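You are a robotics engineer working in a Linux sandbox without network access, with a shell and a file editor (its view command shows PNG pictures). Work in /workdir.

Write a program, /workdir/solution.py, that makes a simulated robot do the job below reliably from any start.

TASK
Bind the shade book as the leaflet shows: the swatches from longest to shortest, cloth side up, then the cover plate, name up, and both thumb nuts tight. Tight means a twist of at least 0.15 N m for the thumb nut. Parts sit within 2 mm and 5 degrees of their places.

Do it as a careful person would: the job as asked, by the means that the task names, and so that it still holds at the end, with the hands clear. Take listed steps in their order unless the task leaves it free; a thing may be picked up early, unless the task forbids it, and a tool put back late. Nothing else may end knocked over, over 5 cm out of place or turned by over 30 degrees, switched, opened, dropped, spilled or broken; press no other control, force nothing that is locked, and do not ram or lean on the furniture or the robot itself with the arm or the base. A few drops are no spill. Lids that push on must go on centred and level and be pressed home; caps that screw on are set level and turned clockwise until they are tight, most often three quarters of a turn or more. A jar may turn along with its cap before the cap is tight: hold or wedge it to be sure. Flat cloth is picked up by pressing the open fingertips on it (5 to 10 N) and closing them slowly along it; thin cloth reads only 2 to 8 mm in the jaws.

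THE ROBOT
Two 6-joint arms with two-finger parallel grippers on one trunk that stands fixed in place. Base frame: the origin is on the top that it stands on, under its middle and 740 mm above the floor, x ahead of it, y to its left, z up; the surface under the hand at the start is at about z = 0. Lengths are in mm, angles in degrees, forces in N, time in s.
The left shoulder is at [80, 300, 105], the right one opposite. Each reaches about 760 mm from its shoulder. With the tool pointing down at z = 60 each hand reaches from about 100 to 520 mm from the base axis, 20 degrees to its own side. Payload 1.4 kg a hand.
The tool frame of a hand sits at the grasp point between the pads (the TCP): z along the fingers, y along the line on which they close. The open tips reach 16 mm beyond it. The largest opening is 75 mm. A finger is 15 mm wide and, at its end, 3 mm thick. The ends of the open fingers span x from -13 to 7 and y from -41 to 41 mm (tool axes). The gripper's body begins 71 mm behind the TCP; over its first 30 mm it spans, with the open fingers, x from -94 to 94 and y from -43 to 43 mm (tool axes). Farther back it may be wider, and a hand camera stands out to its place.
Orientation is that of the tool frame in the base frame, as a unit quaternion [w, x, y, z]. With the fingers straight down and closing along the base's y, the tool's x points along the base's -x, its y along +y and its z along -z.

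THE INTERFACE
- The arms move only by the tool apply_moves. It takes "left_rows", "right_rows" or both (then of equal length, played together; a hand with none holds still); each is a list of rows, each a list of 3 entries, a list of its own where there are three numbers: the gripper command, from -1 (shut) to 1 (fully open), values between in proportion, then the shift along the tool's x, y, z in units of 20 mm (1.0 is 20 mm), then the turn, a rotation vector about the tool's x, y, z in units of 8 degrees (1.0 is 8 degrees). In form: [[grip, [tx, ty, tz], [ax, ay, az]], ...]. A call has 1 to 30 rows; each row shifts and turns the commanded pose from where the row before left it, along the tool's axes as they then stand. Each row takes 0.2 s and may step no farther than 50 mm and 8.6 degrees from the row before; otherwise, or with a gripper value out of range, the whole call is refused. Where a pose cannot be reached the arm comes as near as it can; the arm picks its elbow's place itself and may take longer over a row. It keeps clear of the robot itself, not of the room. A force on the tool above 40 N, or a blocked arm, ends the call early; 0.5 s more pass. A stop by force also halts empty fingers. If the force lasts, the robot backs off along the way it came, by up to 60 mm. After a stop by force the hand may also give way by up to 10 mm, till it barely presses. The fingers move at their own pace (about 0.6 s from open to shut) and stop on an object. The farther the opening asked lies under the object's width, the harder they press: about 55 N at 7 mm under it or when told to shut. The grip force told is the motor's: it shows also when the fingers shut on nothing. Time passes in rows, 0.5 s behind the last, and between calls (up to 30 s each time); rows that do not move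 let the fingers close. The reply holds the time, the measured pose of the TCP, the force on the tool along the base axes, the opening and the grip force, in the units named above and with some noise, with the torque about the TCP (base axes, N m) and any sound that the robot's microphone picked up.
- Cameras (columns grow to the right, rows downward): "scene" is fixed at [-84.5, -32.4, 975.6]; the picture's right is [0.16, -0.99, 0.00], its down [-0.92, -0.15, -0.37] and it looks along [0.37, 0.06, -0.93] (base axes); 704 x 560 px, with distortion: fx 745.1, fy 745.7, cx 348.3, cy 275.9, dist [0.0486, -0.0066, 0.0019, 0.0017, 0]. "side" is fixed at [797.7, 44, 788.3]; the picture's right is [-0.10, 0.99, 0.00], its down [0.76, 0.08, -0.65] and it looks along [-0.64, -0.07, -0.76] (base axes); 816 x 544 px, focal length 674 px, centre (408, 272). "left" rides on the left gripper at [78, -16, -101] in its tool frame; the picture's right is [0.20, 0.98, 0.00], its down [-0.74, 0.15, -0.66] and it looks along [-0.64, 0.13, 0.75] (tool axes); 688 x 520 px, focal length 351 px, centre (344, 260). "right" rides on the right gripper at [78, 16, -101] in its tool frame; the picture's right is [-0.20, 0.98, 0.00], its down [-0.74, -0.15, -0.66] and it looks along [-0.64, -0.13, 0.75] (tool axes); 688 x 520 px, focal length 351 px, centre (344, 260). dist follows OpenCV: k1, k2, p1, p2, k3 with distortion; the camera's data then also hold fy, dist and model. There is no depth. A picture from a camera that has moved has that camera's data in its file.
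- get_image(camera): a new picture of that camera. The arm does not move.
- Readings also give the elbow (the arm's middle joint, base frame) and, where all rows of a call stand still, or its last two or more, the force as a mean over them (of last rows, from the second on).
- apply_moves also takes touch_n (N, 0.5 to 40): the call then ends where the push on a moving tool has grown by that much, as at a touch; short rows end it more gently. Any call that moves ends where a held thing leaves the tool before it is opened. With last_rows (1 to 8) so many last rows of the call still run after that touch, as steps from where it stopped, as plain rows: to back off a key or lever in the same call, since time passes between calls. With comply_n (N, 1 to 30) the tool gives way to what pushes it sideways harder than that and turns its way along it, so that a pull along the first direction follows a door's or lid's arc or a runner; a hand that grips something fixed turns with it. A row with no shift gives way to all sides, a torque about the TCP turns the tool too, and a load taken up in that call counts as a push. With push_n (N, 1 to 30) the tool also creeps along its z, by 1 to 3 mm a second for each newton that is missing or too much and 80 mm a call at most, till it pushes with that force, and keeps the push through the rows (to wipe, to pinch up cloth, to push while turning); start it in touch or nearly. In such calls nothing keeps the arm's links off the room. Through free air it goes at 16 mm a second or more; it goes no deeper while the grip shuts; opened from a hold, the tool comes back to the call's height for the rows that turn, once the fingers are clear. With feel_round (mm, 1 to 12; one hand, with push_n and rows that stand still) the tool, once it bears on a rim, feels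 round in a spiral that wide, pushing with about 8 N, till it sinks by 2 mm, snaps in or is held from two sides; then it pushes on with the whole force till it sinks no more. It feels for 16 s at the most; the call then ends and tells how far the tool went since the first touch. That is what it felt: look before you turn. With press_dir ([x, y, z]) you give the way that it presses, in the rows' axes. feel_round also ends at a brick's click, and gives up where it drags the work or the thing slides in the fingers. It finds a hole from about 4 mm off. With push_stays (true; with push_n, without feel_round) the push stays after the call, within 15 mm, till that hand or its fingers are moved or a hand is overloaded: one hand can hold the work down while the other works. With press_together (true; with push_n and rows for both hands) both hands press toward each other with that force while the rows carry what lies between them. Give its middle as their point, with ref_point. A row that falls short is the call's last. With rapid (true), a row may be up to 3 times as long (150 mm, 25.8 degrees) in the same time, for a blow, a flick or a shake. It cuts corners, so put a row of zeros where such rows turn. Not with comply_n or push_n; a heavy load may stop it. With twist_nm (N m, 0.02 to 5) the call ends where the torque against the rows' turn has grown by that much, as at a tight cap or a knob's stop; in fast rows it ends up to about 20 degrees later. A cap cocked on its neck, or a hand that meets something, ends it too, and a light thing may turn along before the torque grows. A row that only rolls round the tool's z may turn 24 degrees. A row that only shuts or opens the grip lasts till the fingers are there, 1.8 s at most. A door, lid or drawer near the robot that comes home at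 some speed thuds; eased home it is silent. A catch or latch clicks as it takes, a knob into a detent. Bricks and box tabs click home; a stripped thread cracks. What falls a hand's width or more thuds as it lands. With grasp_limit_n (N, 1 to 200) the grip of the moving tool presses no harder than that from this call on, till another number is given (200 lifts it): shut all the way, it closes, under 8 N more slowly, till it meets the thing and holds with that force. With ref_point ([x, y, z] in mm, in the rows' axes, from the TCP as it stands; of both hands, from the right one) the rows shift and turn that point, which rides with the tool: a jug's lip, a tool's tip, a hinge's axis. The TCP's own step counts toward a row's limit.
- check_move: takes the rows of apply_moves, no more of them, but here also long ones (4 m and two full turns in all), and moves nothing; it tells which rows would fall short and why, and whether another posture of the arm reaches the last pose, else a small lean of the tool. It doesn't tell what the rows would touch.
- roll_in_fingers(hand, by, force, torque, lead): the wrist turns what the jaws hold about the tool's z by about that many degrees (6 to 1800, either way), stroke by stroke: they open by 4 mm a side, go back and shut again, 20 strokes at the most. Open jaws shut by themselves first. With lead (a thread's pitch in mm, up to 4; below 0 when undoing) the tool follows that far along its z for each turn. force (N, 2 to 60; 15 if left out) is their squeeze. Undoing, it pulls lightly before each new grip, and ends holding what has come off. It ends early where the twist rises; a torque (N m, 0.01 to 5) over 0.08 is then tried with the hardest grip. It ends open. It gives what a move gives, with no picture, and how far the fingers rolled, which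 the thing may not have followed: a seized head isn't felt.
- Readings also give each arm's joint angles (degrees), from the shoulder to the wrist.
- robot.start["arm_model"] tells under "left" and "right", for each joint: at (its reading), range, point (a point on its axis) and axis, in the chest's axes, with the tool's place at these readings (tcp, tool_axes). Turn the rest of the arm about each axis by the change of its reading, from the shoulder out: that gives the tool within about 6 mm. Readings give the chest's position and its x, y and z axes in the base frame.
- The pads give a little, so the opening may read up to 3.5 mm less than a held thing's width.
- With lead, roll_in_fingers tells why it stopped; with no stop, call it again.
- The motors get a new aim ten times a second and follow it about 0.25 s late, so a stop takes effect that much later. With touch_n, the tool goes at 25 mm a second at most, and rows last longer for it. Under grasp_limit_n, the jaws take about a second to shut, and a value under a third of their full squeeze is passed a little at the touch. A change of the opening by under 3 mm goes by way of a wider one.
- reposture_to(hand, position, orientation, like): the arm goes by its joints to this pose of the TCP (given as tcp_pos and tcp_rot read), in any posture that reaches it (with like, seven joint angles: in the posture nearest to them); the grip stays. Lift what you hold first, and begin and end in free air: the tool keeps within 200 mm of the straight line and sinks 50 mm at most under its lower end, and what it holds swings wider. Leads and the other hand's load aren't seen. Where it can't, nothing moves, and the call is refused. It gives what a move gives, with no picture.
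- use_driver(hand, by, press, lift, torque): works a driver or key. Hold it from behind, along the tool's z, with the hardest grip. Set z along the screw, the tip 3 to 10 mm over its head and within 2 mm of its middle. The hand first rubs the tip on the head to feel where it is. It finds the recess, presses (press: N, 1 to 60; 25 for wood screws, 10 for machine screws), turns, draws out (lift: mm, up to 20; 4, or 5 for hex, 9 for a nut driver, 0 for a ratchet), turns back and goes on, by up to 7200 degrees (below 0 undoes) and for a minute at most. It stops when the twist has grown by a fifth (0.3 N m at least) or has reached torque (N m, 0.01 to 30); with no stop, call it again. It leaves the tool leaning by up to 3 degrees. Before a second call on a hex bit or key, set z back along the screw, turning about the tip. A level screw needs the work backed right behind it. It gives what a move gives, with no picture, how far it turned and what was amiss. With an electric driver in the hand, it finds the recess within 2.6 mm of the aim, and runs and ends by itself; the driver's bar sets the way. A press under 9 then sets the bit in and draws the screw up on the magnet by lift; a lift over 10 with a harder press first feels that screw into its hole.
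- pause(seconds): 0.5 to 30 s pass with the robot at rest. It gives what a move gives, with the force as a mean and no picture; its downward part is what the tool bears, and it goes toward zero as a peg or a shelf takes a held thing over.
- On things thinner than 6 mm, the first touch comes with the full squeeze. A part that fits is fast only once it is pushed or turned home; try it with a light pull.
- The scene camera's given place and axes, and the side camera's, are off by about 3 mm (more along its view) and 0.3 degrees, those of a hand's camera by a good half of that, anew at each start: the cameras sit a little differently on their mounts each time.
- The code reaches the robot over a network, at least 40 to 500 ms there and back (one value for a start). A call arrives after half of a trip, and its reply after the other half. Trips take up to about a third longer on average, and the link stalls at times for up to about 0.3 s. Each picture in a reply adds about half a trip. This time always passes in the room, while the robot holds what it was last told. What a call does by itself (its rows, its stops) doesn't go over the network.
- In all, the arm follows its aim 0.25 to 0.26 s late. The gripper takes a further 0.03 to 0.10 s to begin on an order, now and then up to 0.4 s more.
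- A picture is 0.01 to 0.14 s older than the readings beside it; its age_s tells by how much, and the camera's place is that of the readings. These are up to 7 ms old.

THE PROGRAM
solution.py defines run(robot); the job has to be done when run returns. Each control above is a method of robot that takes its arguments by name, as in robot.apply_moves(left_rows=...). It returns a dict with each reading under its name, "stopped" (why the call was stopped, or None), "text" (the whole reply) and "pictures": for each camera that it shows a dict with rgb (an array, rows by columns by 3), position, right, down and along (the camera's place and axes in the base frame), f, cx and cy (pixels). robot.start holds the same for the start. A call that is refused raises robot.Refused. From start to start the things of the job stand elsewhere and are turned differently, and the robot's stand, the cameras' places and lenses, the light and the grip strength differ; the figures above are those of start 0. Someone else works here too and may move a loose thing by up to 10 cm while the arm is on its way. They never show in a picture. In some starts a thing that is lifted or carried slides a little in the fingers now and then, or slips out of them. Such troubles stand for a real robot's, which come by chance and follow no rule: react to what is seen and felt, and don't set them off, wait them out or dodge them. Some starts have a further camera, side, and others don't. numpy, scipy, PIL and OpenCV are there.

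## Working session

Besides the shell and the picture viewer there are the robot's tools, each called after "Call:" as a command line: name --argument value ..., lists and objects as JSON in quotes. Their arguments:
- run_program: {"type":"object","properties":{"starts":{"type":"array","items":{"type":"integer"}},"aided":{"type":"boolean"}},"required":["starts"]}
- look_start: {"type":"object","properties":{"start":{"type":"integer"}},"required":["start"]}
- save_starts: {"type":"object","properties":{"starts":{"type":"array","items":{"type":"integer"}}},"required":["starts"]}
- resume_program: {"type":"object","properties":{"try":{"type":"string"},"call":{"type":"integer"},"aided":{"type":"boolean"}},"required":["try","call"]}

Start 0 reads:
t: 0.0
left_tcp_pos: [398.4, 292.9, 112.8]
left_tcp_rot: [-0.003, -0.004, 1.0, -0.007]
left_ft_force: [0.0, -0.7, -0.7]
left_ft_torque: [-0.02, 0.0, -0.01]
left_finger_gap: 74.8
left_gripper_force: 0.2
left_joint angles: [0.6, 25.0, 0.0, 76.7, 78.6, 89.1, 1.0]
left_elbow: [192.9, 298.8, 344.4]
right_tcp_pos: [397.9, -293.2, 121.1]
right_tcp_rot: [-0.01, 0.004, 1.0, 0.008]
right_ft_force: [-1.0, 0.3, -0.8]
right_ft_torque: [0.02, -0.03, -0.04]
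right_finger_gap: 74.9
right_gripper_force: 0.0
right_joint angles: [0.6, 25.8, 0.0, 73.8, 81.4, 89.1, 1.0]
right_elbow: [195.1, -300.5, 344.9]
chest position: [0.1, -0.1, 104.9]
chest axes: [[1.0, 0.0, 0.0], [0.0, 1.0, 0.0], [0.0, 0.0, 1.0]]
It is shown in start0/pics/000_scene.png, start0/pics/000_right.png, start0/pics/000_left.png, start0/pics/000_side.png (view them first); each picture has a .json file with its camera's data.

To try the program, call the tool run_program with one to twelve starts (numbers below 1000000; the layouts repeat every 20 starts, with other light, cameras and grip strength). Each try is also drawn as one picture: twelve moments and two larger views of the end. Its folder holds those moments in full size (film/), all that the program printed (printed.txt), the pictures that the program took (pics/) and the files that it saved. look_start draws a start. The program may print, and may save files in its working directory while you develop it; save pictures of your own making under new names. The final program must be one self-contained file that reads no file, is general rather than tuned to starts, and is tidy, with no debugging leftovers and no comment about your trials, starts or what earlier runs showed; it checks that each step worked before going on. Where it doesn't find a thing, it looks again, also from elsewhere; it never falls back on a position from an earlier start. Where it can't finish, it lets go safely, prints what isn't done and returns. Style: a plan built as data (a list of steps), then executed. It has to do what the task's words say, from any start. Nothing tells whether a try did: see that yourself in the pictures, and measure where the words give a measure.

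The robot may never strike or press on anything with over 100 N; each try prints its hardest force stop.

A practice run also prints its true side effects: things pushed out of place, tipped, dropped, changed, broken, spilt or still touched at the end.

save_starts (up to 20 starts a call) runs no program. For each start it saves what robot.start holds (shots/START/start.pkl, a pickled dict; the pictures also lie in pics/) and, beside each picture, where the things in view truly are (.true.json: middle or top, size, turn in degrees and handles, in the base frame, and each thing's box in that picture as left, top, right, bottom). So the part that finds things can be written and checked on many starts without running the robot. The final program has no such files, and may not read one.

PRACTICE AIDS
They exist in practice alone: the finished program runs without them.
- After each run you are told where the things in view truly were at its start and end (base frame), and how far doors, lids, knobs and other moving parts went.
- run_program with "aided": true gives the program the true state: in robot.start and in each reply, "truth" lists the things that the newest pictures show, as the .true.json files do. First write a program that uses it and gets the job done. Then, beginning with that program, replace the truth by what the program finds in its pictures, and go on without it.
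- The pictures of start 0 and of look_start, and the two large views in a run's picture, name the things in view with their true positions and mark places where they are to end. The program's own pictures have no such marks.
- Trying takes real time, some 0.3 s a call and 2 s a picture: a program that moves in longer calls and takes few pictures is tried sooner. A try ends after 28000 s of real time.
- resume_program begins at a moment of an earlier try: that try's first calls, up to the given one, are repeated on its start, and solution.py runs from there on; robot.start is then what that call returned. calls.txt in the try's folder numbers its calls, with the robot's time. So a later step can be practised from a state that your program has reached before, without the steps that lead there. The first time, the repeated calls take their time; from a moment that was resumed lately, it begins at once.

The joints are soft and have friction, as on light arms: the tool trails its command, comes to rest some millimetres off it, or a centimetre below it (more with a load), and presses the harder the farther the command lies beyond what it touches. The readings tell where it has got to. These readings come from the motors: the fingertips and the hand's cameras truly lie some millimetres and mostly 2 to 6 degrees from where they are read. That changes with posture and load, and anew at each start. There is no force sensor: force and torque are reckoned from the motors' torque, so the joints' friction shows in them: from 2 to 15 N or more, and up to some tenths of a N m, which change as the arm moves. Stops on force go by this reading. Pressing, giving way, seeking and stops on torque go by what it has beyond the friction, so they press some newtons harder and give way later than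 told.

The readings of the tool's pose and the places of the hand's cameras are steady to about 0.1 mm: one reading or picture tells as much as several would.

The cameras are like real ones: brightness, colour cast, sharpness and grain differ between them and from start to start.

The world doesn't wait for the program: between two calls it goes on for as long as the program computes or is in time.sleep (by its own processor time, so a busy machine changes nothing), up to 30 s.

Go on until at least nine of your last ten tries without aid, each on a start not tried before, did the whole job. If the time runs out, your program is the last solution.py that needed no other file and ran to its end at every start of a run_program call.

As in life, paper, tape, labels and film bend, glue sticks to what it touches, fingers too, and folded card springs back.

```bash
cd /workdir; ls -laR . | head -50; cat start0/pics/*.json; nproc; free -g; python3 -c "import cv2, scipy, numpy; print(cv2.__version__, scipy.__version__, numpy.__version__)"
```

```text
.:
total 16
drwxr-xr-x  4 agent agent 4096 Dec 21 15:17 .
drwxr-xr-x 22 root  root  4096 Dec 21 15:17 ..
drwxr-xr-x  2 agent agent 4096 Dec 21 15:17 pics
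drwxr-xr-x  3 agent agent 4096 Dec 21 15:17 start0

./pics:
total 8
drwxr-xr-x 2 agent agent 4096 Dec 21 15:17 .
drwxr-xr-x 4 agent agent 4096 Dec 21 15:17 ..

./start0:
total 12
drwxr-xr-x 3 agent agent 4096 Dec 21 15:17 .
drwxr-xr-x 4 agent agent 4096 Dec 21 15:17 ..
drwxr-xr-x 2 agent agent 4096 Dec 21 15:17 pics

./start0/pics:
total 1952
drwxr-xr-x 2 agent agent   4096 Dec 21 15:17 .
drwxr-xr-x 3 agent agent   4096 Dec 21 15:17 ..
-rw-r--r-- 1 agent agent    195 Jan  1  1970 000_left.json
-rw-r--r-- 1 agent agent 425764 Jan  1  1970 000_left.png
-rw-r--r-- 1 agent agent    196 Jan  1  1970 000_right.json
-rw-r--r-- 1 agent agent 411306 Jan  1  1970 000_right.png
-rw-r--r-- 1 agent agent    269 Jan  1  1970 000_scene.json
-rw-r--r-- 1 agent agent 531206 Jan  1  1970 000_scene.png
-rw-r--r-- 1 agent agent    193 Jan  1  1970 000_side.json
-rw-r--r-- 1 agent agent 601366 Jan  1  1970 000_side.png
{"position": [321.5, 276.6, 215.3], "right": [-0.2092, 0.9777, -0.0132], "down": [0.7417, 0.1675, 0.6494], "along": [0.6371, 0.126, -0.7603], "f": 350.7, "cx": 344.0, "cy": 260.0, "age_s": 0.042}{"position": [321.8, -277.8, 224.2], "right": [0.2112, 0.9774, 0.011], "down": [0.7489, -0.1691, 0.6407], "along": [0.6281, -0.1271, -0.7676], "f": 350.7, "cx": 344.0, "cy": 260.0, "age_s": 0.045}{"position": [-84.5, -32.4, 975.6], "right": [0.157, -0.9876, 0.0], "down": [-0.9175, -0.1458, -0.37], "along": [0.3654, 0.0581, -0.929], "f": 745.1, "cx": 348.3, "cy": 275.9, "fy": 745.7, "dist": [0.0486, -0.0066, 0.0019, 0.0017, 0], "model": "radial", "age_s": 0.043}{"position": [797.7, 44.0, 788.3], "right": [-0.1034, 0.9946, 0.0], "down": [0.7577, 0.0788, -0.6478], "along": [-0.6443, -0.067, -0.7618], "f": 674.4, "cx": 408.0, "cy": 272.0, "age_s": 0.039}2
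               total        used        free      shared  buff/cache   available
Mem:               3           0           3           0           0           3
Swap:              0           0           0
4.12.0 1.16.1 2.3.5
```

View /workdir/start0/pics/000_scene.png

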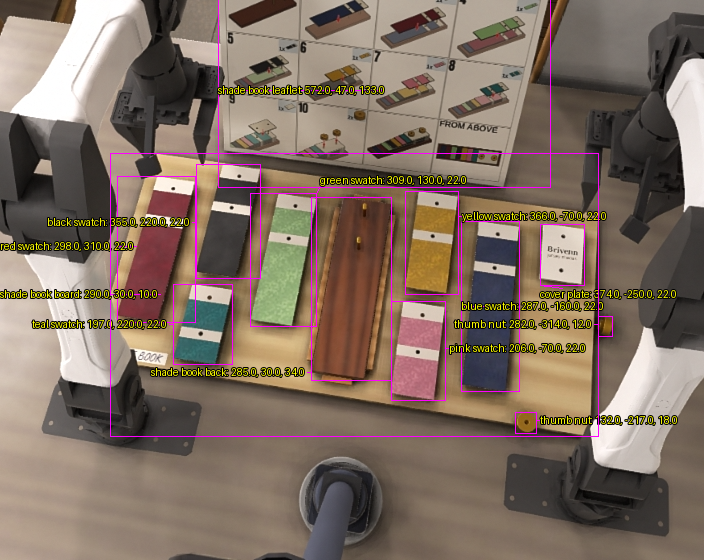

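View /workdir/start0/pics/000_side.png

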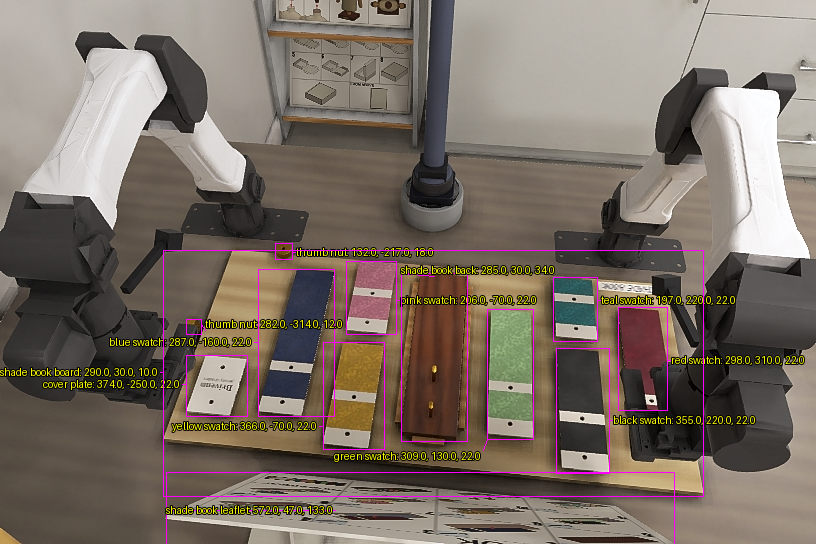

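View /workdir/start0/pics/000_left.png

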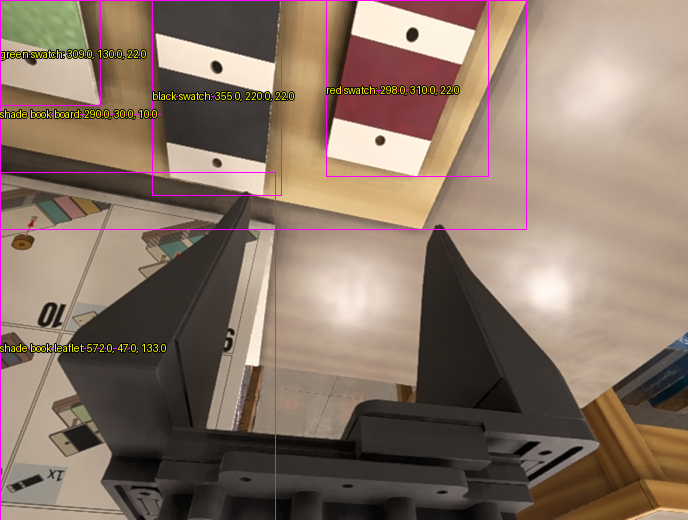

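View /workdir/start0/pics/000_right.png

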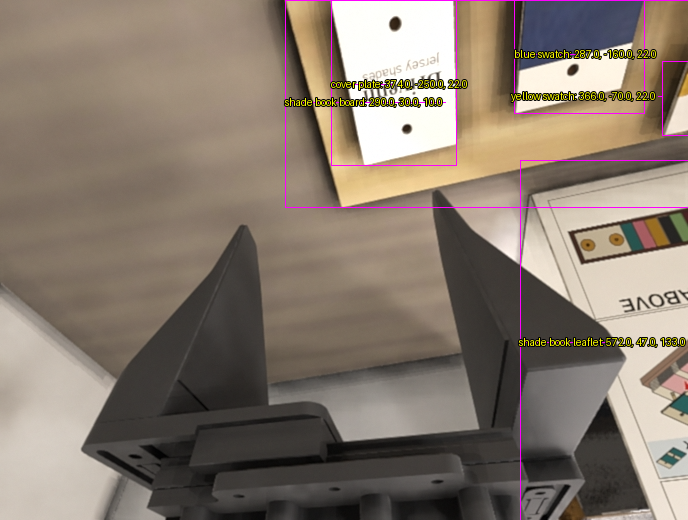

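Call:
save_starts --starts '[0,1,2,3,4,5,6,7,8,9,10,11,12,13,14,15,16,17,18,19]'

```text
shots/0: start.pkl, pics/000_scene.true.json, pics/000_right.true.json, pics/000_left.true.json, pics/000_side.true.json
shots/1: start.pkl, pics/000_scene.true.json, pics/000_right.true.json, pics/000_left.true.json, pics/000_side.true.json
shots/2: start.pkl, pics/000_scene.true.json, pics/000_right.true.json, pics/000_left.true.json, pics/000_side.true.json
shots/3: start.pkl, pics/000_scene.true.json, pics/000_right.true.json, pics/000_left.true.json, pics/000_side.true.json
shots/4: start.pkl, pics/000_scene.true.json, pics/000_right.true.json, pics/000_left.true.json, pics/000_side.true.json
shots/5: start.pkl, pics/000_scene.true.json, pics/000_right.true.json, pics/000_left.true.json, pics/000_side.true.json
shots/6: start.pkl, pics/000_scene.true.json, pics/000_right.true.json, pics/000_left.true.json, pics/000_side.true.json
shots/7: start.pkl, pics/000_scene.true.json, pics/000_right.true.json, pics/000_left.true.json, pics/000_side.true.json
shots/8: start.pkl, pics/000_scene.true.json, pics/000_right.true.json, pics/000_left.true.json, pics/000_side.true.json
shots/9: start.pkl, pics/000_scene.true.json, pics/000_right.true.json, pics/000_left.true.json, pics/000_side.true.json
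shots/10: start.pkl, pics/000_scene.true.json, pics/000_right.true.json, pics/000_left.true.json, pics/000_side.true.json
shots/11: start.pkl, pics/000_scene.true.json, pics/000_right.true.json, pics/000_left.true.json, pics/000_side.true.json
shots/12: start.pkl, pics/000_scene.true.json, pics/000_right.true.json, pics/000_left.true.json, pics/000_side.true.json
shots/13: start.pkl, pics/000_scene.true.json, pics/000_right.true.json, pics/000_left.true.json, pics/000_side.true.json
shots/14: start.pkl, pics/000_scene.true.json, pics/000_right.true.json, pics/000_left.true.json, pics/000_side.true.json
shots/15: start.pkl, pics/000_scene.true.json, pics/000_right.true.json, pics/000_left.true.json, pics/000_side.true.json
shots/16: start.pkl, pics/000_scene.true.json, pics/000_right.true.json, pics/000_left.true.json, pics/000_side.true.json
shots/17: start.pkl, pics/000_scene.true.json, pics/000_right.true.json, pics/000_left.true.json, pics/000_side.true.json
shots/18: start.pkl, pics/000_scene.true.json, pics/000_right.true.json, pics/000_left.true.json, pics/000_side.true.json
shots/19: start.pkl, pics/000_scene.true.json, pics/000_right.true.json, pics/000_left.true.json, pics/000_side.true.json
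```

```bash
cd /workdir; ls shots/0 shots/0/pics; cat shots/0/pics/000_scene.true.json; python3 -c "
import pickle
d=pickle.load(open('shots/0/start.pkl','rb'))
for k,v in d.items():
    if k=='pictures':
        for c,p in v.items(): print(c,{a:(b if a!='rgb' else b.shape) for a,b in p.items()})
    else: print(k,repr(v))
"
```

```text
shots/0:
pics
start.pkl

shots/0/pics:
000_left.json
000_left.png
000_left.true.json
000_right.json
000_right.png
000_right.true.json
000_scene.json
000_scene.png
000_scene.true.json
000_side.json
000_side.png
000_side.true.json
{"time_s": 0.0, "things": [{"name": "blue swatch", "centre": [287.0, -160.0, 22.0], "size": [56.0, 238.0, 3.0], "yaw": -90.0, "tilt": 0, "foot_top_z": [20.0, 23.0], "box": [461, 221, 519, 391]}, {"name": "red swatch", "centre": [298.0, 310.0, 22.0], "size": [56.0, 216.0, 3.0], "yaw": -90.0, "tilt": 0, "foot_top_z": [20.0, 23.0], "box": [117, 176, 195, 322]}, {"name": "green swatch", "centre": [309.0, 130.0, 22.0], "size": [56.0, 194.0, 3.0], "yaw": -90.0, "tilt": 0, "foot_top_z": [20.0, 23.0], "box": [250, 193, 316, 326]}, {"name": "black swatch", "centre": [355.0, 220.0, 22.0], "size": [56.0, 172.0, 3.0], "yaw": -90.0, "tilt": 0, "foot_top_z": [20.0, 23.0], "box": [196, 164, 260, 278]}, {"name": "yellow swatch", "centre": [366.0, -70.0, 22.0], "size": [56.0, 150.0, 3.0], "yaw": -90.0, "tilt": 0, "foot_top_z": [20.0, 23.0], "box": [405, 191, 458, 294]}, {"name": "pink swatch", "centre": [206.0, -70.0, 22.0], "size": [56.0, 128.0, 3.0], "yaw": -90.0, "tilt": 0, "foot_top_z": [20.0, 23.0], "box": [391, 301, 445, 400]}, {"name": "teal swatch", "centre": [197.0, 220.0, 22.0], "size": [56.0, 106.0, 3.0], "yaw": -90.0, "tilt": 0, "foot_top_z": [20.0, 23.0], "box": [173, 284, 232, 364]}, {"name": "cover plate", "centre":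 [374.0, -250.0, 22.0], "size": [56.0, 84.0, 4.0], "yaw": -90.0, "tilt": 0, "foot_top_z": [20.0, 24.0], "box": [540, 224, 584, 285]}, {"name": "thumb nut", "centre": [132.0, -217.0, 18.0], "size": [25.0, 25.0, 14.0], "yaw": 0.0, "tilt": 0, "foot_top_z": [11.0, 25.0], "box": [515, 412, 536, 433]}, {"name": "thumb nut", "centre": [282.0, -314.0, 12.0], "size": [25.0, 25.0, 14.0], "yaw": 176.0, "tilt": 90, "foot_top_z": [-5.0, 28.0], "box": [598, 316, 612, 336]}, {"name": "shade book leaflet", "centre": [572.0, 47.0, 133.0], "size": [420.0, 193.0, 265.0], "yaw": -90.0, "tilt": 0, "foot_top_z": [0.0, 265.0], "box": [218, -9, 550, 187]}, {"name": "shade book back", "centre": [285.0, 30.0, 34.0], "size": [70.0, 260.0, 46.0], "yaw": -90.0, "tilt": 0, "foot_top_z": [11.0, 57.0], "box": [311, 197, 391, 380]}, {"name": "shade book board", "centre": [290.0, 30.0, 10.0], "size": [660.0, 320.0, 20.0], "yaw": -90.0, "tilt": 0, "foot_top_z": [0.0, 20.0], "box": [110, 153, 598, 436]}]}stopped None
text 't: 0.0\nleft_tcp_pos: [398.4, 292.9, 112.8]\nleft_tcp_rot: [-0.003, -0.004, 1.0, -0.007]\nleft_ft_force: [0.0, -0.7, -0.7]\nleft_ft_torque: [-0.02, 0.0, -0.01]\nleft_finger_gap: 74.8\nleft_gripper_force: 0.2\nleft_joint angles: [0.6, 25.0, 0.0, 76.7, 78.6, 89.1, 1.0]\nleft_elbow: [192.9, 298.8, 344.4]\nright_tcp_pos: [397.9, -293.2, 121.1]\nright_tcp_rot: [-0.01, 0.004, 1.0, 0.008]\nright_ft_force: [-1.0, 0.3, -0.8]\nright_ft_torque: [0.02, -0.03, -0.04]\nright_finger_gap: 74.9\nright_gripper_force: 0.0\nright_joint angles: [0.6, 25.8, 0.0, 73.8, 81.4, 89.1, 1.0]\nright_elbow: [195.1, -300.5, 344.9]\nchest position: [0.1, -0.1, 104.9]\nchest axes: [[1.0, 0.0, 0.0], [0.0, 1.0, 0.0], [0.0, 0.0, 1.0]]'
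t 0.0
left_tcp_pos [398.4, 292.9, 112.8]
left_tcp_rot [-0.003, -0.004, 1.0, -0.007]
left_ft_force [0.0, -0.7, -0.7]
left_ft_torque [-0.02, 0.0, -0.01]
left_finger_gap 74.8
left_gripper_force 0.2
left_joint angles [0.6, 25.0, 0.0, 76.7, 78.6, 89.1, 1.0]
left_elbow [192.9, 298.8, 344.4]
right_tcp_pos [397.9, -293.2, 121.1]
right_tcp_rot [-0.01, 0.004, 1.0, 0.008]
right_ft_force [-1.0, 0.3, -0.8]
right_ft_torque [0.02, -0.03, -0.04]
right_finger_gap 74.9
right_gripper_force 0.0
right_joint angles [0.6, 25.8, 0.0, 73.8, 81.4, 89.1, 1.0]
right_elbow [195.1, -300.5, 344.9]
chest position [0.1, -0.1, 104.9]
chest axes [[1.0, 0.0, 0.0], [0.0, 1.0, 0.0], [0.0, 0.0, 1.0]]
scene {'position': array([-84.5, -32.4, 975.6]), 'right': array([ 0.157 , -0.9876,  0.    ]), 'down': array([-0.9175, -0.1458, -0.37  ]), 'along': array([ 0.3654,  0.0581, -0.929 ]), 'f': 745.1, 'cx': 348.3, 'cy': 275.9, 'fy': 745.7, 'dist': array([ 0.0486, -0.0066,  0.0019,  0.0017,  0.    ]), 'model': 'radial', 'age_s': 0.043, 'rgb': (560, 704, 3)}
right {'position': array([ 321.8, -277.8,  224.2]), 'right': array([0.2112, 0.9774, 0.011 ]), 'down': array([ 0.7489, -0.1691,  0.6407]), 'along': array([ 0.6281, -0.1271, -0.7676]), 'f': 350.7, 'cx': 344.0, 'cy': 260.0, 'age_s': 0.045, 'rgb': (520, 688, 3)}
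left {'position': array([321.5, 276.6, 215.3]), 'right': array([-0.2092,  0.9777, -0.0132]), 'down': array([0.7417, 0.1675, 0.6494]), 'along': array([ 0.6371,  0.126 , -0.7603]), 'f': 350.7, 'cx': 344.0, 'cy': 260.0, 'age_s': 0.042, 'rgb': (520, 688, 3)}
side {'position': array([797.7,  44. , 788.3]), 'right': array([-0.1034,  0.9946,  0.    ]), 'down': array([ 0.7577,  0.0788, -0.6478]), 'along': array([-0.6443, -0.067 , -0.7618]), 'f': 674.4, 'cx': 408.0, 'cy': 272.0, 'age_s': 0.039, 'rgb': (544, 816, 3)}
arm_model {'left': {'at': [0.65, 25.05, 0.0, 76.75, 78.57, 89.15, 1.02], 'range': [[-148.0, 173.0], [-88.0, 118.0], [0.0, 0.0], [2.0, 175.0], [-88.0, 88.0], [2.0, 178.0], [-118.0, 118.0]], 'point': [[60.0, 300.0, -40.9], [80.0, 299.7, 0.0], [80.0, 299.7, 0.0], [191.8, 298.5, 239.2], [443.8, 295.6, 247.9], [482.9, 295.2, 173.6], [443.1, 295.1, 138.6]], 'axis': [[0.0, 0.0, -1.0], [0.0113, 0.9999, 0.0], [0.0, 0.0, 0.0], [0.0113, 0.9999, 0.0], [0.0113, 0.9999, 0.0], [0.9999, -0.0113, -0.0065], [0.0067, 0.0148, 0.9999]], 'slides': [False, False, False, False, False, False, False], 'tcp': [398.2, 292.9, 7.9], 'tool_axes': [[-1.0, -0.0065, 0.0067], [-0.0066, 0.9999, -0.0148], [-0.0067, -0.0148, -0.9999]]}, 'right': {'at': [0.59, 25.83, 0.0, 73.83, 81.39, 89.1, 1.03], 'range': [[-148.0, 173.0], [-88.0, 118.0], [0.0, 0.0], [2.0, 175.0], [-88.0, 88.0], [2.0, 178.0], [-118.0, 118.0]], 'point': [[60.0, -300.0, -40.9], [80.0, -299.8, 0.0], [80.0, -299.8, 0.0], [195.0, -298.6, 237.7], [446.6, -296.0, 255.7], [484.7, -295.6, 180.9], [444.6, -295.5, 146.4]], 'axis': [[0.0, 0.0, 1.0], [-0.0103, 0.9999, 0.0], [0.0, 0.0, 0.0], [-0.0103, 0.9999, 0.0], [-0.0103, 0.9999, 0.0], [-0.9998, -0.0103, 0.0185], [-0.0187, 0.0154, -0.9997]], 'slides': [False, False, False, False, False, False, False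], 'tcp': [398.1, -293.1, 16.2], 'tool_axes': [[-0.9998, 0.0078, 0.0188], [0.008, 0.9999, 0.0153], [-0.0187, 0.0154, -0.9997]]}}
```

```bash
cd /workdir; cat > summ.py <<'E'
import json,pickle,glob
for s in range(20):
    d=pickle.load(open(f'shots/{s}/start.pkl','rb'))
    T={}
    t=json.load(open(f'shots/{s}/pics/000_scene.true.json'))['things']
    print('==',s,[k for k in d if isinstance(d[k],dict) and 'rgb' in d[k]], d['left_tcp_pos'], d['right_tcp_pos'], d['scene']['position'], d['scene']['rgb'].shape, d['scene']['f'])
    for x in t: print('   ',x['name'],x['centre'],x['size'],x['yaw'],x['tilt'],x['foot_top_z'])
E
python3 summ.py | head -150
```

```text
Traceback (most recent call last):
  File "/workdir/summ.py", line 6, in <module>
    print('==',s,[k for k in d if isinstance(d[k],dict) and 'rgb' in d[k]], d['left_tcp_pos'], d['right_tcp_pos'], d['scene']['position'], d['scene']['rgb'].shape, d['scene']['f'])
                                                                                                                   ~^^^^^^^^^
KeyError: 'scene'
```

```bash
cd /workdir; python3 -c "
import cv2,numpy as np
for k in range(4):
    ims=[cv2.resize(cv2.imread(f'shots/{s}/pics/000_scene.png'),(704,560)) for s in range(k*6,min(20,k*6+6))]
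    while len(ims)<6: ims.append(ims[0]*0)
    cv2.imwrite(f'pics/m{k}.png',np.vstack([np.hstack(ims[:3]),np.hstack(ims[3:])]))
"
```

```text
(no output)
```

```bash
cd /workdir; python3 -c "
import pickle
d=pickle.load(open('shots/0/start.pkl','rb'))
print(list(d), list(d['pictures']))"; cat > summ.py <<'E'
import json,pickle,glob
for s in range(20):
    d=pickle.load(open(f'shots/{s}/start.pkl','rb'))
    P=d['pictures']
    t=json.load(open(f'shots/{s}/pics/000_scene.true.json'))['things']
    print('==',s,list(P), d['left_tcp_pos'], d['right_tcp_pos'], P['scene']['position'], P['scene']['rgb'].shape, P['scene']['f'], P['left']['rgb'].shape,P['left']['f'],d['chest position'])
    print('   '+'; '.join(f"{x['name'].replace(' swatch','').replace('shade book ','')} {[int(c) for c in x['centre']]} {x['size'][1]:.0f} {x['yaw']:.0f}/{x['tilt']}" for x in t))
E
python3 summ.py
```

```text
['stopped', 'text', 't', 'left_tcp_pos', 'left_tcp_rot', 'left_ft_force', 'left_ft_torque', 'left_finger_gap', 'left_gripper_force', 'left_joint angles', 'left_elbow', 'right_tcp_pos', 'right_tcp_rot', 'right_ft_force', 'right_ft_torque', 'right_finger_gap', 'right_gripper_force', 'right_joint angles', 'right_elbow', 'chest position', 'chest axes', 'pictures', 'arm_model'] ['scene', 'right', 'left', 'side']
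== 0 ['scene', 'right', 'left', 'side'] [398.4, 292.9, 112.8] [397.9, -293.2, 121.1] [-84.5 -32.4 975.6] (560, 704, 3) 745.1 (520, 688, 3) 350.7 [0.1, -0.1, 104.9]
   blue [287, -160, 22] 238 -90/0; red [298, 310, 22] 216 -90/0; green [309, 130, 22] 194 -90/0; black [355, 220, 22] 172 -90/0; yellow [366, -70, 22] 150 -90/0; pink [206, -70, 22] 128 -90/0; teal [197, 220, 22] 106 -90/0; cover plate [374, -250, 22] 84 -90/0; thumb nut [132, -217, 18] 25 0/0; thumb nut [282, -314, 12] 25 176/90; leaflet [572, 47, 133] 193 -90/0; back [285, 30, 34] 260 -90/0; board [290, 30, 10] 320 -90/0
== 1 ['scene', 'right', 'left', 'side'] [397.7, 293.1, 113.4] [398.6, -293.2, 122.2] [ 76.5 180.7 999.9] (560, 704, 3) 589.6 (520, 688, 3) 350.7 [0.1, -0.2, 105.2]
   blue [287, -210, 22] 238 -90/0; red [298, 260, 22] 216 -90/0; green [309, 80, 22] 194 -90/0; black [355, 170, 22] 172 -90/0; yellow [366, -120, 22] 150 -90/0; pink [206, -120, 22] 128 -90/0; teal [197, 170, 22] 106 -90/0; cover plate [374, -300, 22] 84 -90/0; thumb nut [270, -364, 7] 25 61/0; thumb nut [184, -398, 7] 25 85/0; leaflet [568, -44, 133] 193 -91/0; back [285, -20, 34] 260 -90/0; board [290, -20, 10] 320 -90/0
== 2 ['scene', 'right', 'left', 'side'] [397.1, 293.0, 113.6] [398.1, -293.9, 121.8] [  44.7   22.1 1029.5] (560, 704, 3) 704.2 (520, 688, 3) 350.7 [-0.0, -0.1, 104.9]
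   blue [337, -110, 22] 238 -90/0; red [348, 360, 22] 216 -90/0; green [359, 180, 22] 194 -90/0; black [405, 270, 22] 172 -90/0; yellow [416, -20, 22] 150 -90/0; pink [256, -20, 22] 128 -90/0; teal [247, 270, 22] 106 -90/0; cover plate [424, -200, 22] 84 -90/0; thumb nut [401, -294, 7] 25 12/0; thumb nut [254, -276, 7] 25 -8/0; back [335, 80, 34] 260 -90/0; board [340, 80, 10] 320 -90/0; leaflet [623, 84, 133] 193 -90/0
== 3 ['scene', 'right', 'left', 'side'] [397.7, 293.5, 112.6] [399.1, -293.9, 121.1] [ 50.4 195.3 976.3] (560, 704, 3) 583.9 (520, 688, 3) 350.7 [0.1, 0.1, 105.1]
   blue [337, -210, 22] 238 -90/0; red [348, 260, 22] 216 -90/0; green [359, 80, 22] 194 -90/0; black [405, 170, 22] 172 -90/0; yellow [416, -120, 22] 150 -90/0; pink [256, -120, 22] 128 -90/0; teal [247, 170, 22] 106 -90/0; cover plate [424, -300, 22] 84 -90/0; thumb nut [197, -362, 9] 25 -28/18; thumb nut [334, -397, 7] 25 -140/0; back [335, -20, 34] 260 -90/0; board [340, -20, 10] 320 -90/0; leaflet [619, -48, 133] 193 -90/0
== 4 ['scene', 'right', 'left', 'side'] [397.3, 293.0, 113.0] [397.9, -293.8, 121.6] [ 18.7 188.9 950.9] (560, 704, 3) 583.3 (520, 688, 3) 350.7 [0.1, 0.0, 105.3]
   blue [337, -210, 22] 238 -90/0; red [348, 260, 22] 216 -90/0; green [359, 80, 22] 194 -90/0; black [405, 170, 22] 172 -90/0; yellow [416, -120, 22] 150 -90/0; pink [256, -120, 22] 128 -90/0; teal [247, 170, 22] 106 -90/0; cover plate [424, -300, 22] 84 -90/0; thumb nut [182, -365, 7] 25 -58/0; thumb nut [279, -370, 7] 25 -141/0; back [335, -20, 34] 260 -90/0; board [340, -20, 10] 320 -90/0; leaflet [623, -19, 133] 193 -90/0
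== 5 ['scene', 'right', 'left', 'side'] [396.7, 293.2, 113.1] [397.9, -293.7, 121.5] [-44.   19.8 966.6] (560, 704, 3) 729.0 (520, 688, 3) 350.7 [0.0, 0.2, 104.9]
   blue [337, -110, 22] 238 -90/0; red [348, 360, 22] 216 -90/0; green [359, 180, 22] 194 -90/0; black [405, 270, 22] 172 -90/0; yellow [416, -20, 22] 150 -90/0; pink [256, -20, 22] 128 -90/0; teal [247, 270, 22] 106 -90/0; cover plate [424, -200, 22] 84 -90/0; thumb nut [161, -198, 7] 25 123/0; thumb nut [158, -257, 7] 25 -28/0; back [335, 80, 34] 260 -90/0; board [340, 80, 10] 320 -90/0; leaflet [615, 80, 133] 193 -90/0
== 6 ['scene', 'right', 'left', 'side'] [397.6, 293.4, 112.5] [397.9, -293.1, 121.5] [ 96.2 144.8 990.3] (560, 704, 3) 576.7 (520, 688, 3) 350.7 [0.1, -0.2, 105.0]
   blue [337, -210, 22] 238 -90/0; red [348, 260, 22] 216 -90/0; green [359, 80, 22] 194 -90/0; black [405, 170, 22] 172 -90/0; yellow [416, -120, 22] 150 -90/0; pink [256, -120, 22] 128 -90/0; teal [247, 170, 22] 106 -90/0; cover plate [424, -300, 22] 84 -90/0; thumb nut [208, -395, 7] 25 -106/0; thumb nut [154, -143, 7] 25 4/0; back [335, -20, 34] 260 -90/0; board [340, -20, 10] 320 -90/0; leaflet [615, -20, 133] 193 -90/0
== 7 ['scene', 'right', 'left', 'side'] [397.9, 292.9, 107.5] [397.9, -292.9, 120.9] [  81.8   -5.9 1023.2] (560, 704, 3) 701.5 (520, 688, 3) 350.7 [0.0, -0.2, 105.1]
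   blue [337, -160, 22] 238 -90/0; red [348, 310, 22] 216 -90/0; green [359, 130, 22] 194 -90/0; black [405, 220, 22] 172 -90/0; yellow [416, -70, 22] 150 -90/0; pink [256, -70, 22] 128 -90/0; teal [247, 220, 22] 106 -90/0; cover plate [424, -250, 22] 84 -90/0; thumb nut [164, -6, 12] 25 89/90; thumb nut [211, -223, 18] 25 87/0; back [335, 30, 34] 260 -90/0; board [340, 30, 10] 320 -90/0; leaflet [616, 34, 133] 193 -90/0
== 8 ['scene', 'right', 'left', 'side'] [395.6, 293.4, 112.9] [397.8, -293.3, 121.0] [  66.9 -113.9  984.5] (560, 704, 3) 642.4 (520, 688, 3) 350.7 [-0.0, -0.1, 104.9]
   blue [337, -110, 22] 238 -90/0; red [348, 360, 22] 216 -90/0; green [359, 180, 22] 194 -90/0; black [405, 270, 22] 172 -90/0; yellow [416, -20, 22] 150 -90/0; pink [256, -20, 22] 128 -90/0; teal [247, 270, 22] 106 -90/0; cover plate [424, -200, 22] 84 -90/0; thumb nut [258, -219, 18] 25 36/0; thumb nut [317, -268, 7] 25 34/0; back [335, 80, 34] 260 -90/0; board [340, 80, 10] 320 -90/0; leaflet [615, 80, 133] 193 -90/0
== 9 ['scene', 'right', 'left', 'side'] [398.5, 292.4, 112.4] [398.3, -293.8, 121.2] [ 276.3   14.7 1022. ] (560, 704, 3) 653.2 (520, 688, 3) 350.7 [0.1, 0.1, 104.9]
   blue [337, -210, 22] 238 -90/0; red [348, 260, 22] 216 -90/0; green [359, 80, 22] 194 -90/0; black [405, 170, 22] 172 -90/0; yellow [416, -120, 22] 150 -90/0; pink [256, -120, 22] 128 -90/0; teal [247, 170, 22] 106 -90/0; cover plate [424, -300, 22] 84 -90/0; thumb nut [165, -54, 7] 25 68/0; thumb nut [273, -385, 7] 25 94/0; back [335, -20, 34] 260 -90/0; board [340, -20, 10] 320 -90/0; leaflet [613, -18, 133] 193 -90/0
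== 10 ['scene', 'right', 'left', 'side'] [397.0, 293.6, 119.8] [398.8, -294.2, 121.3] [  79.7 -107.1  989.6] (560, 704, 3) 645.3 (520, 688, 3) 350.7 [0.0, 0.0, 105.0]
   blue [337, -110, 22] 238 -90/0; red [348, 360, 22] 216 -90/0; green [359, 180, 22] 194 -90/0; black [405, 270, 22] 172 -90/0; yellow [416, -20, 22] 150 -90/0; pink [256, -20, 22] 128 -90/0; teal [247, 270, 22] 106 -90/0; cover plate [424, -200, 22] 84 -90/0; thumb nut [195, -226, 18] 25 -51/0; thumb nut [143, -77, 7] 25 84/0; back [335, 80, 34] 260 -90/0; board [340, 80, 10] 320 -90/0; leaflet [615, 80, 133] 193 -90/0
== 11 ['scene', 'right', 'left', 'side'] [397.8, 292.9, 112.6] [398.2, -293.1, 121.1] [  33.6  -48.2 1016.8] (560, 704, 3) 728.8 (520, 688, 3) 350.7 [0.1, 0.2, 105.0]
   blue [337, -210, 22] 238 -90/0; red [348, 260, 22] 216 -90/0; green [359, 80, 22] 194 -90/0; black [405, 170, 22] 172 -90/0; yellow [416, -120, 22] 150 -90/0; pink [256, -120, 22] 128 -90/0; teal [247, 170, 22] 106 -90/0; cover plate [424, -300, 22] 84 -90/0; thumb nut [161, -107, 7] 25 -83/0; thumb nut [323, -294, 18] 25 108/0; back [335, -20, 34] 260 -90/0; board [340, -20, 10] 320 -90/0; leaflet [615, -20, 133] 193 -90/0
== 12 ['scene', 'right', 'left', 'side'] [398.7, 293.9, 111.5] [398.4, -293.6, 120.8] [-55.2 -80.  952.1] (560, 704, 3) 696.7 (520, 688, 3) 350.7 [-0.0, 0.0, 105.0]
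   blue [337, -110, 22] 238 -90/0; red [348, 360, 22] 216 -90/0; green [359, 180, 22] 194 -90/0; black [405, 270, 22] 172 -90/0; yellow [416, -20, 22] 150 -90/0; pink [256, -20, 22] 128 -90/0; teal [247, 270, 22] 106 -90/0; cover plate [424, -200, 22] 84 -90/0; thumb nut [261, -269, 7] 25 -127/0; thumb nut [150, -168, 7] 25 67/0; back [335, 80, 34] 260 -90/0; board [340, 80, 10] 320 -90/0; leaflet [614, 77, 133] 193 -90/0
== 13 ['scene', 'right', 'left', 'side'] [397.2, 294.2, 113.4] [398.1, -294.1, 121.5] [  26.8   62.4 1010.1] (560, 704, 3) 619.3 (520, 688, 3) 350.7 [-0.1, -0.0, 105.1]
   blue [337, -210, 22] 238 -90/0; red [348, 260, 22] 216 -90/0; green [359, 80, 22] 194 -90/0; black [405, 170, 22] 172 -90/0; yellow [416, -120, 22] 150 -90/0; pink [256, -120, 22] 128 -90/0; teal [247, 170, 22] 106 -90/0; cover plate [424, -300, 22] 84 -90/0; thumb nut [148, -163, 7] 25 9/0; thumb nut [137, -314, 7] 25 147/0; back [335, -20, 34] 260 -90/0; board [340, -20, 10] 320 -90/0; leaflet [615, -39, 133] 193 -91/0
== 14 ['scene', 'right', 'left', 'side'] [397.0, 294.1, 117.0] [397.3, -293.6, 124.4] [ 351.8   40.7 1019.2] (560, 704, 3) 605.5 (520, 688, 3) 350.7 [-0.2, -0.0, 105.1]
   blue [337, -210, 22] 238 -90/0; red [348, 260, 22] 216 -90/0; green [359, 80, 22] 194 -90/0; black [405, 170, 22] 172 -90/0; yellow [416, -120, 22] 150 -90/0; pink [256, -120, 22] 128 -90/0; teal [247, 170, 22] 106 -90/0; cover plate [424, -300, 22] 84 -90/0; thumb nut [220, -396, 7] 25 100/0; thumb nut [151, -304, 7] 25 89/0; back [335, -20, 34] 260 -90/0; board [340, -20, 10] 320 -90/0; leaflet [615, -20, 133] 193 -90/0
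== 15 ['scene', 'right', 'left', 'side'] [397.4, 293.0, 112.1] [397.7, -293.2, 121.1] [   2.9  186.3 1013.2] (560, 704, 3) 633.2 (520, 688, 3) 350.7 [0.1, -0.1, 105.0]
   blue [337, -210, 22] 238 -90/0; red [348, 260, 22] 216 -90/0; green [359, 80, 22] 194 -90/0; black [405, 170, 22] 172 -90/0; yellow [416, -120, 22] 150 -90/0; pink [256, -120, 22] 128 -90/0; teal [247, 170, 22] 106 -90/0; cover plate [424, -300, 22] 84 -90/0; thumb nut [461, -384, 7] 25 -70/0; thumb nut [146, -228, 7] 25 -126/0; back [335, -20, 34] 260 -90/0; board [340, -20, 10] 320 -90/0; leaflet [615, -20, 133] 193 -90/0
== 16 ['scene', 'right', 'left', 'side'] [397.9, 293.3, 114.1] [398.7, -294.2, 121.5] [ 19.6  73.2 990.3] (560, 704, 3) 610.1 (520, 688, 3) 350.7 [0.1, 0.1, 105.1]
   blue [337, -160, 22] 238 -90/0; red [348, 310, 22] 216 -90/0; green [359, 130, 22] 194 -90/0; black [405, 220, 22] 172 -90/0; yellow [416, -70, 22] 150 -90/0; pink [256, -70, 22] 128 -90/0; teal [247, 220, 22] 106 -90/0; cover plate [424, -250, 22] 84 -90/0; thumb nut [339, -244, 18] 25 -115/0; thumb nut [249, -310, 9] 25 -70/30; back [335, 30, 34] 260 -90/0; board [340, 30, 10] 320 -90/0; leaflet [616, 22, 133] 193 -89/0
== 17 ['scene', 'right', 'left', 'side'] [398.7, 293.6, 114.0] [398.9, -294.0, 121.4] [121.2 195.8 977.5] (560, 704, 3) 593.2 (520, 688, 3) 350.7 [-0.1, 0.1, 105.0]
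   blue [337, -210, 22] 238 -90/0; red [348, 260, 22] 216 -90/0; green [359, 80, 22] 194 -90/0; black [405, 170, 22] 172 -90/0; yellow [416, -120, 22] 150 -90/0; pink [256, -120, 22] 128 -90/0; teal [247, 170, 22] 106 -90/0; cover plate [424, -300, 22] 84 -90/0; thumb nut [227, -392, 7] 25 -9/0; thumb nut [146, -322, 7] 25 32/0; back [335, -20, 34] 260 -90/0; board [340, -20, 10] 320 -90/0; leaflet [621, -24, 133] 193 -90/0
== 18 ['scene', 'right', 'left', 'side'] [397.9, 293.3, 113.5] [398.0, -293.3, 121.2] [ -80.3 -196.2 1369.1] (560, 704, 3) 745.1 (520, 688, 3) 350.7 [-0.1, -0.0, 105.1]
   blue [337, -210, 22] 238 -90/0; red [348, 260, 22] 216 -90/0; green [359, 80, 22] 194 -90/0; black [405, 170, 22] 172 -90/0; yellow [416, -120, 22] 150 -90/0; pink [256, -120, 22] 128 -90/0; teal [247, 170, 22] 106 -90/0; cover plate [424, -300, 22] 84 -90/0; thumb nut [171, -375, 7] 25 -158/0; thumb nut [475, -362, 9] 25 -55/24; back [335, -20, 34] 260 -90/0; board [340, -20, 10] 320 -90/0; leaflet [618, -25, 133] 193 -89/0
== 19 ['scene', 'right', 'left', 'side'] [398.1, 293.4, 106.4] [398.8, -293.4, 121.2] [  95.3   67.1 1006.1] (560, 704, 3) 547.3 (520, 688, 3) 350.7 [0.1, -0.2, 105.1]
   blue [337, -110, 22] 238 -90/0; red [348, 360, 22] 216 -90/0; green [359, 180, 22] 194 -90/0; black [405, 270, 22] 172 -90/0; yellow [416, -20, 22] 150 -90/0; pink [256, -20, 22] 128 -90/0; teal [247, 270, 22] 106 -90/0; cover plate [424, -200, 22] 84 -90/0; thumb nut [185, -214, 18] 25 94/0; thumb nut [315, -259, 11] 25 28/51; back [335, 80, 34] 260 -90/0; board [340, 80, 10] 320 -90/0; leaflet [625, 75, 133] 193 -90/0
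```

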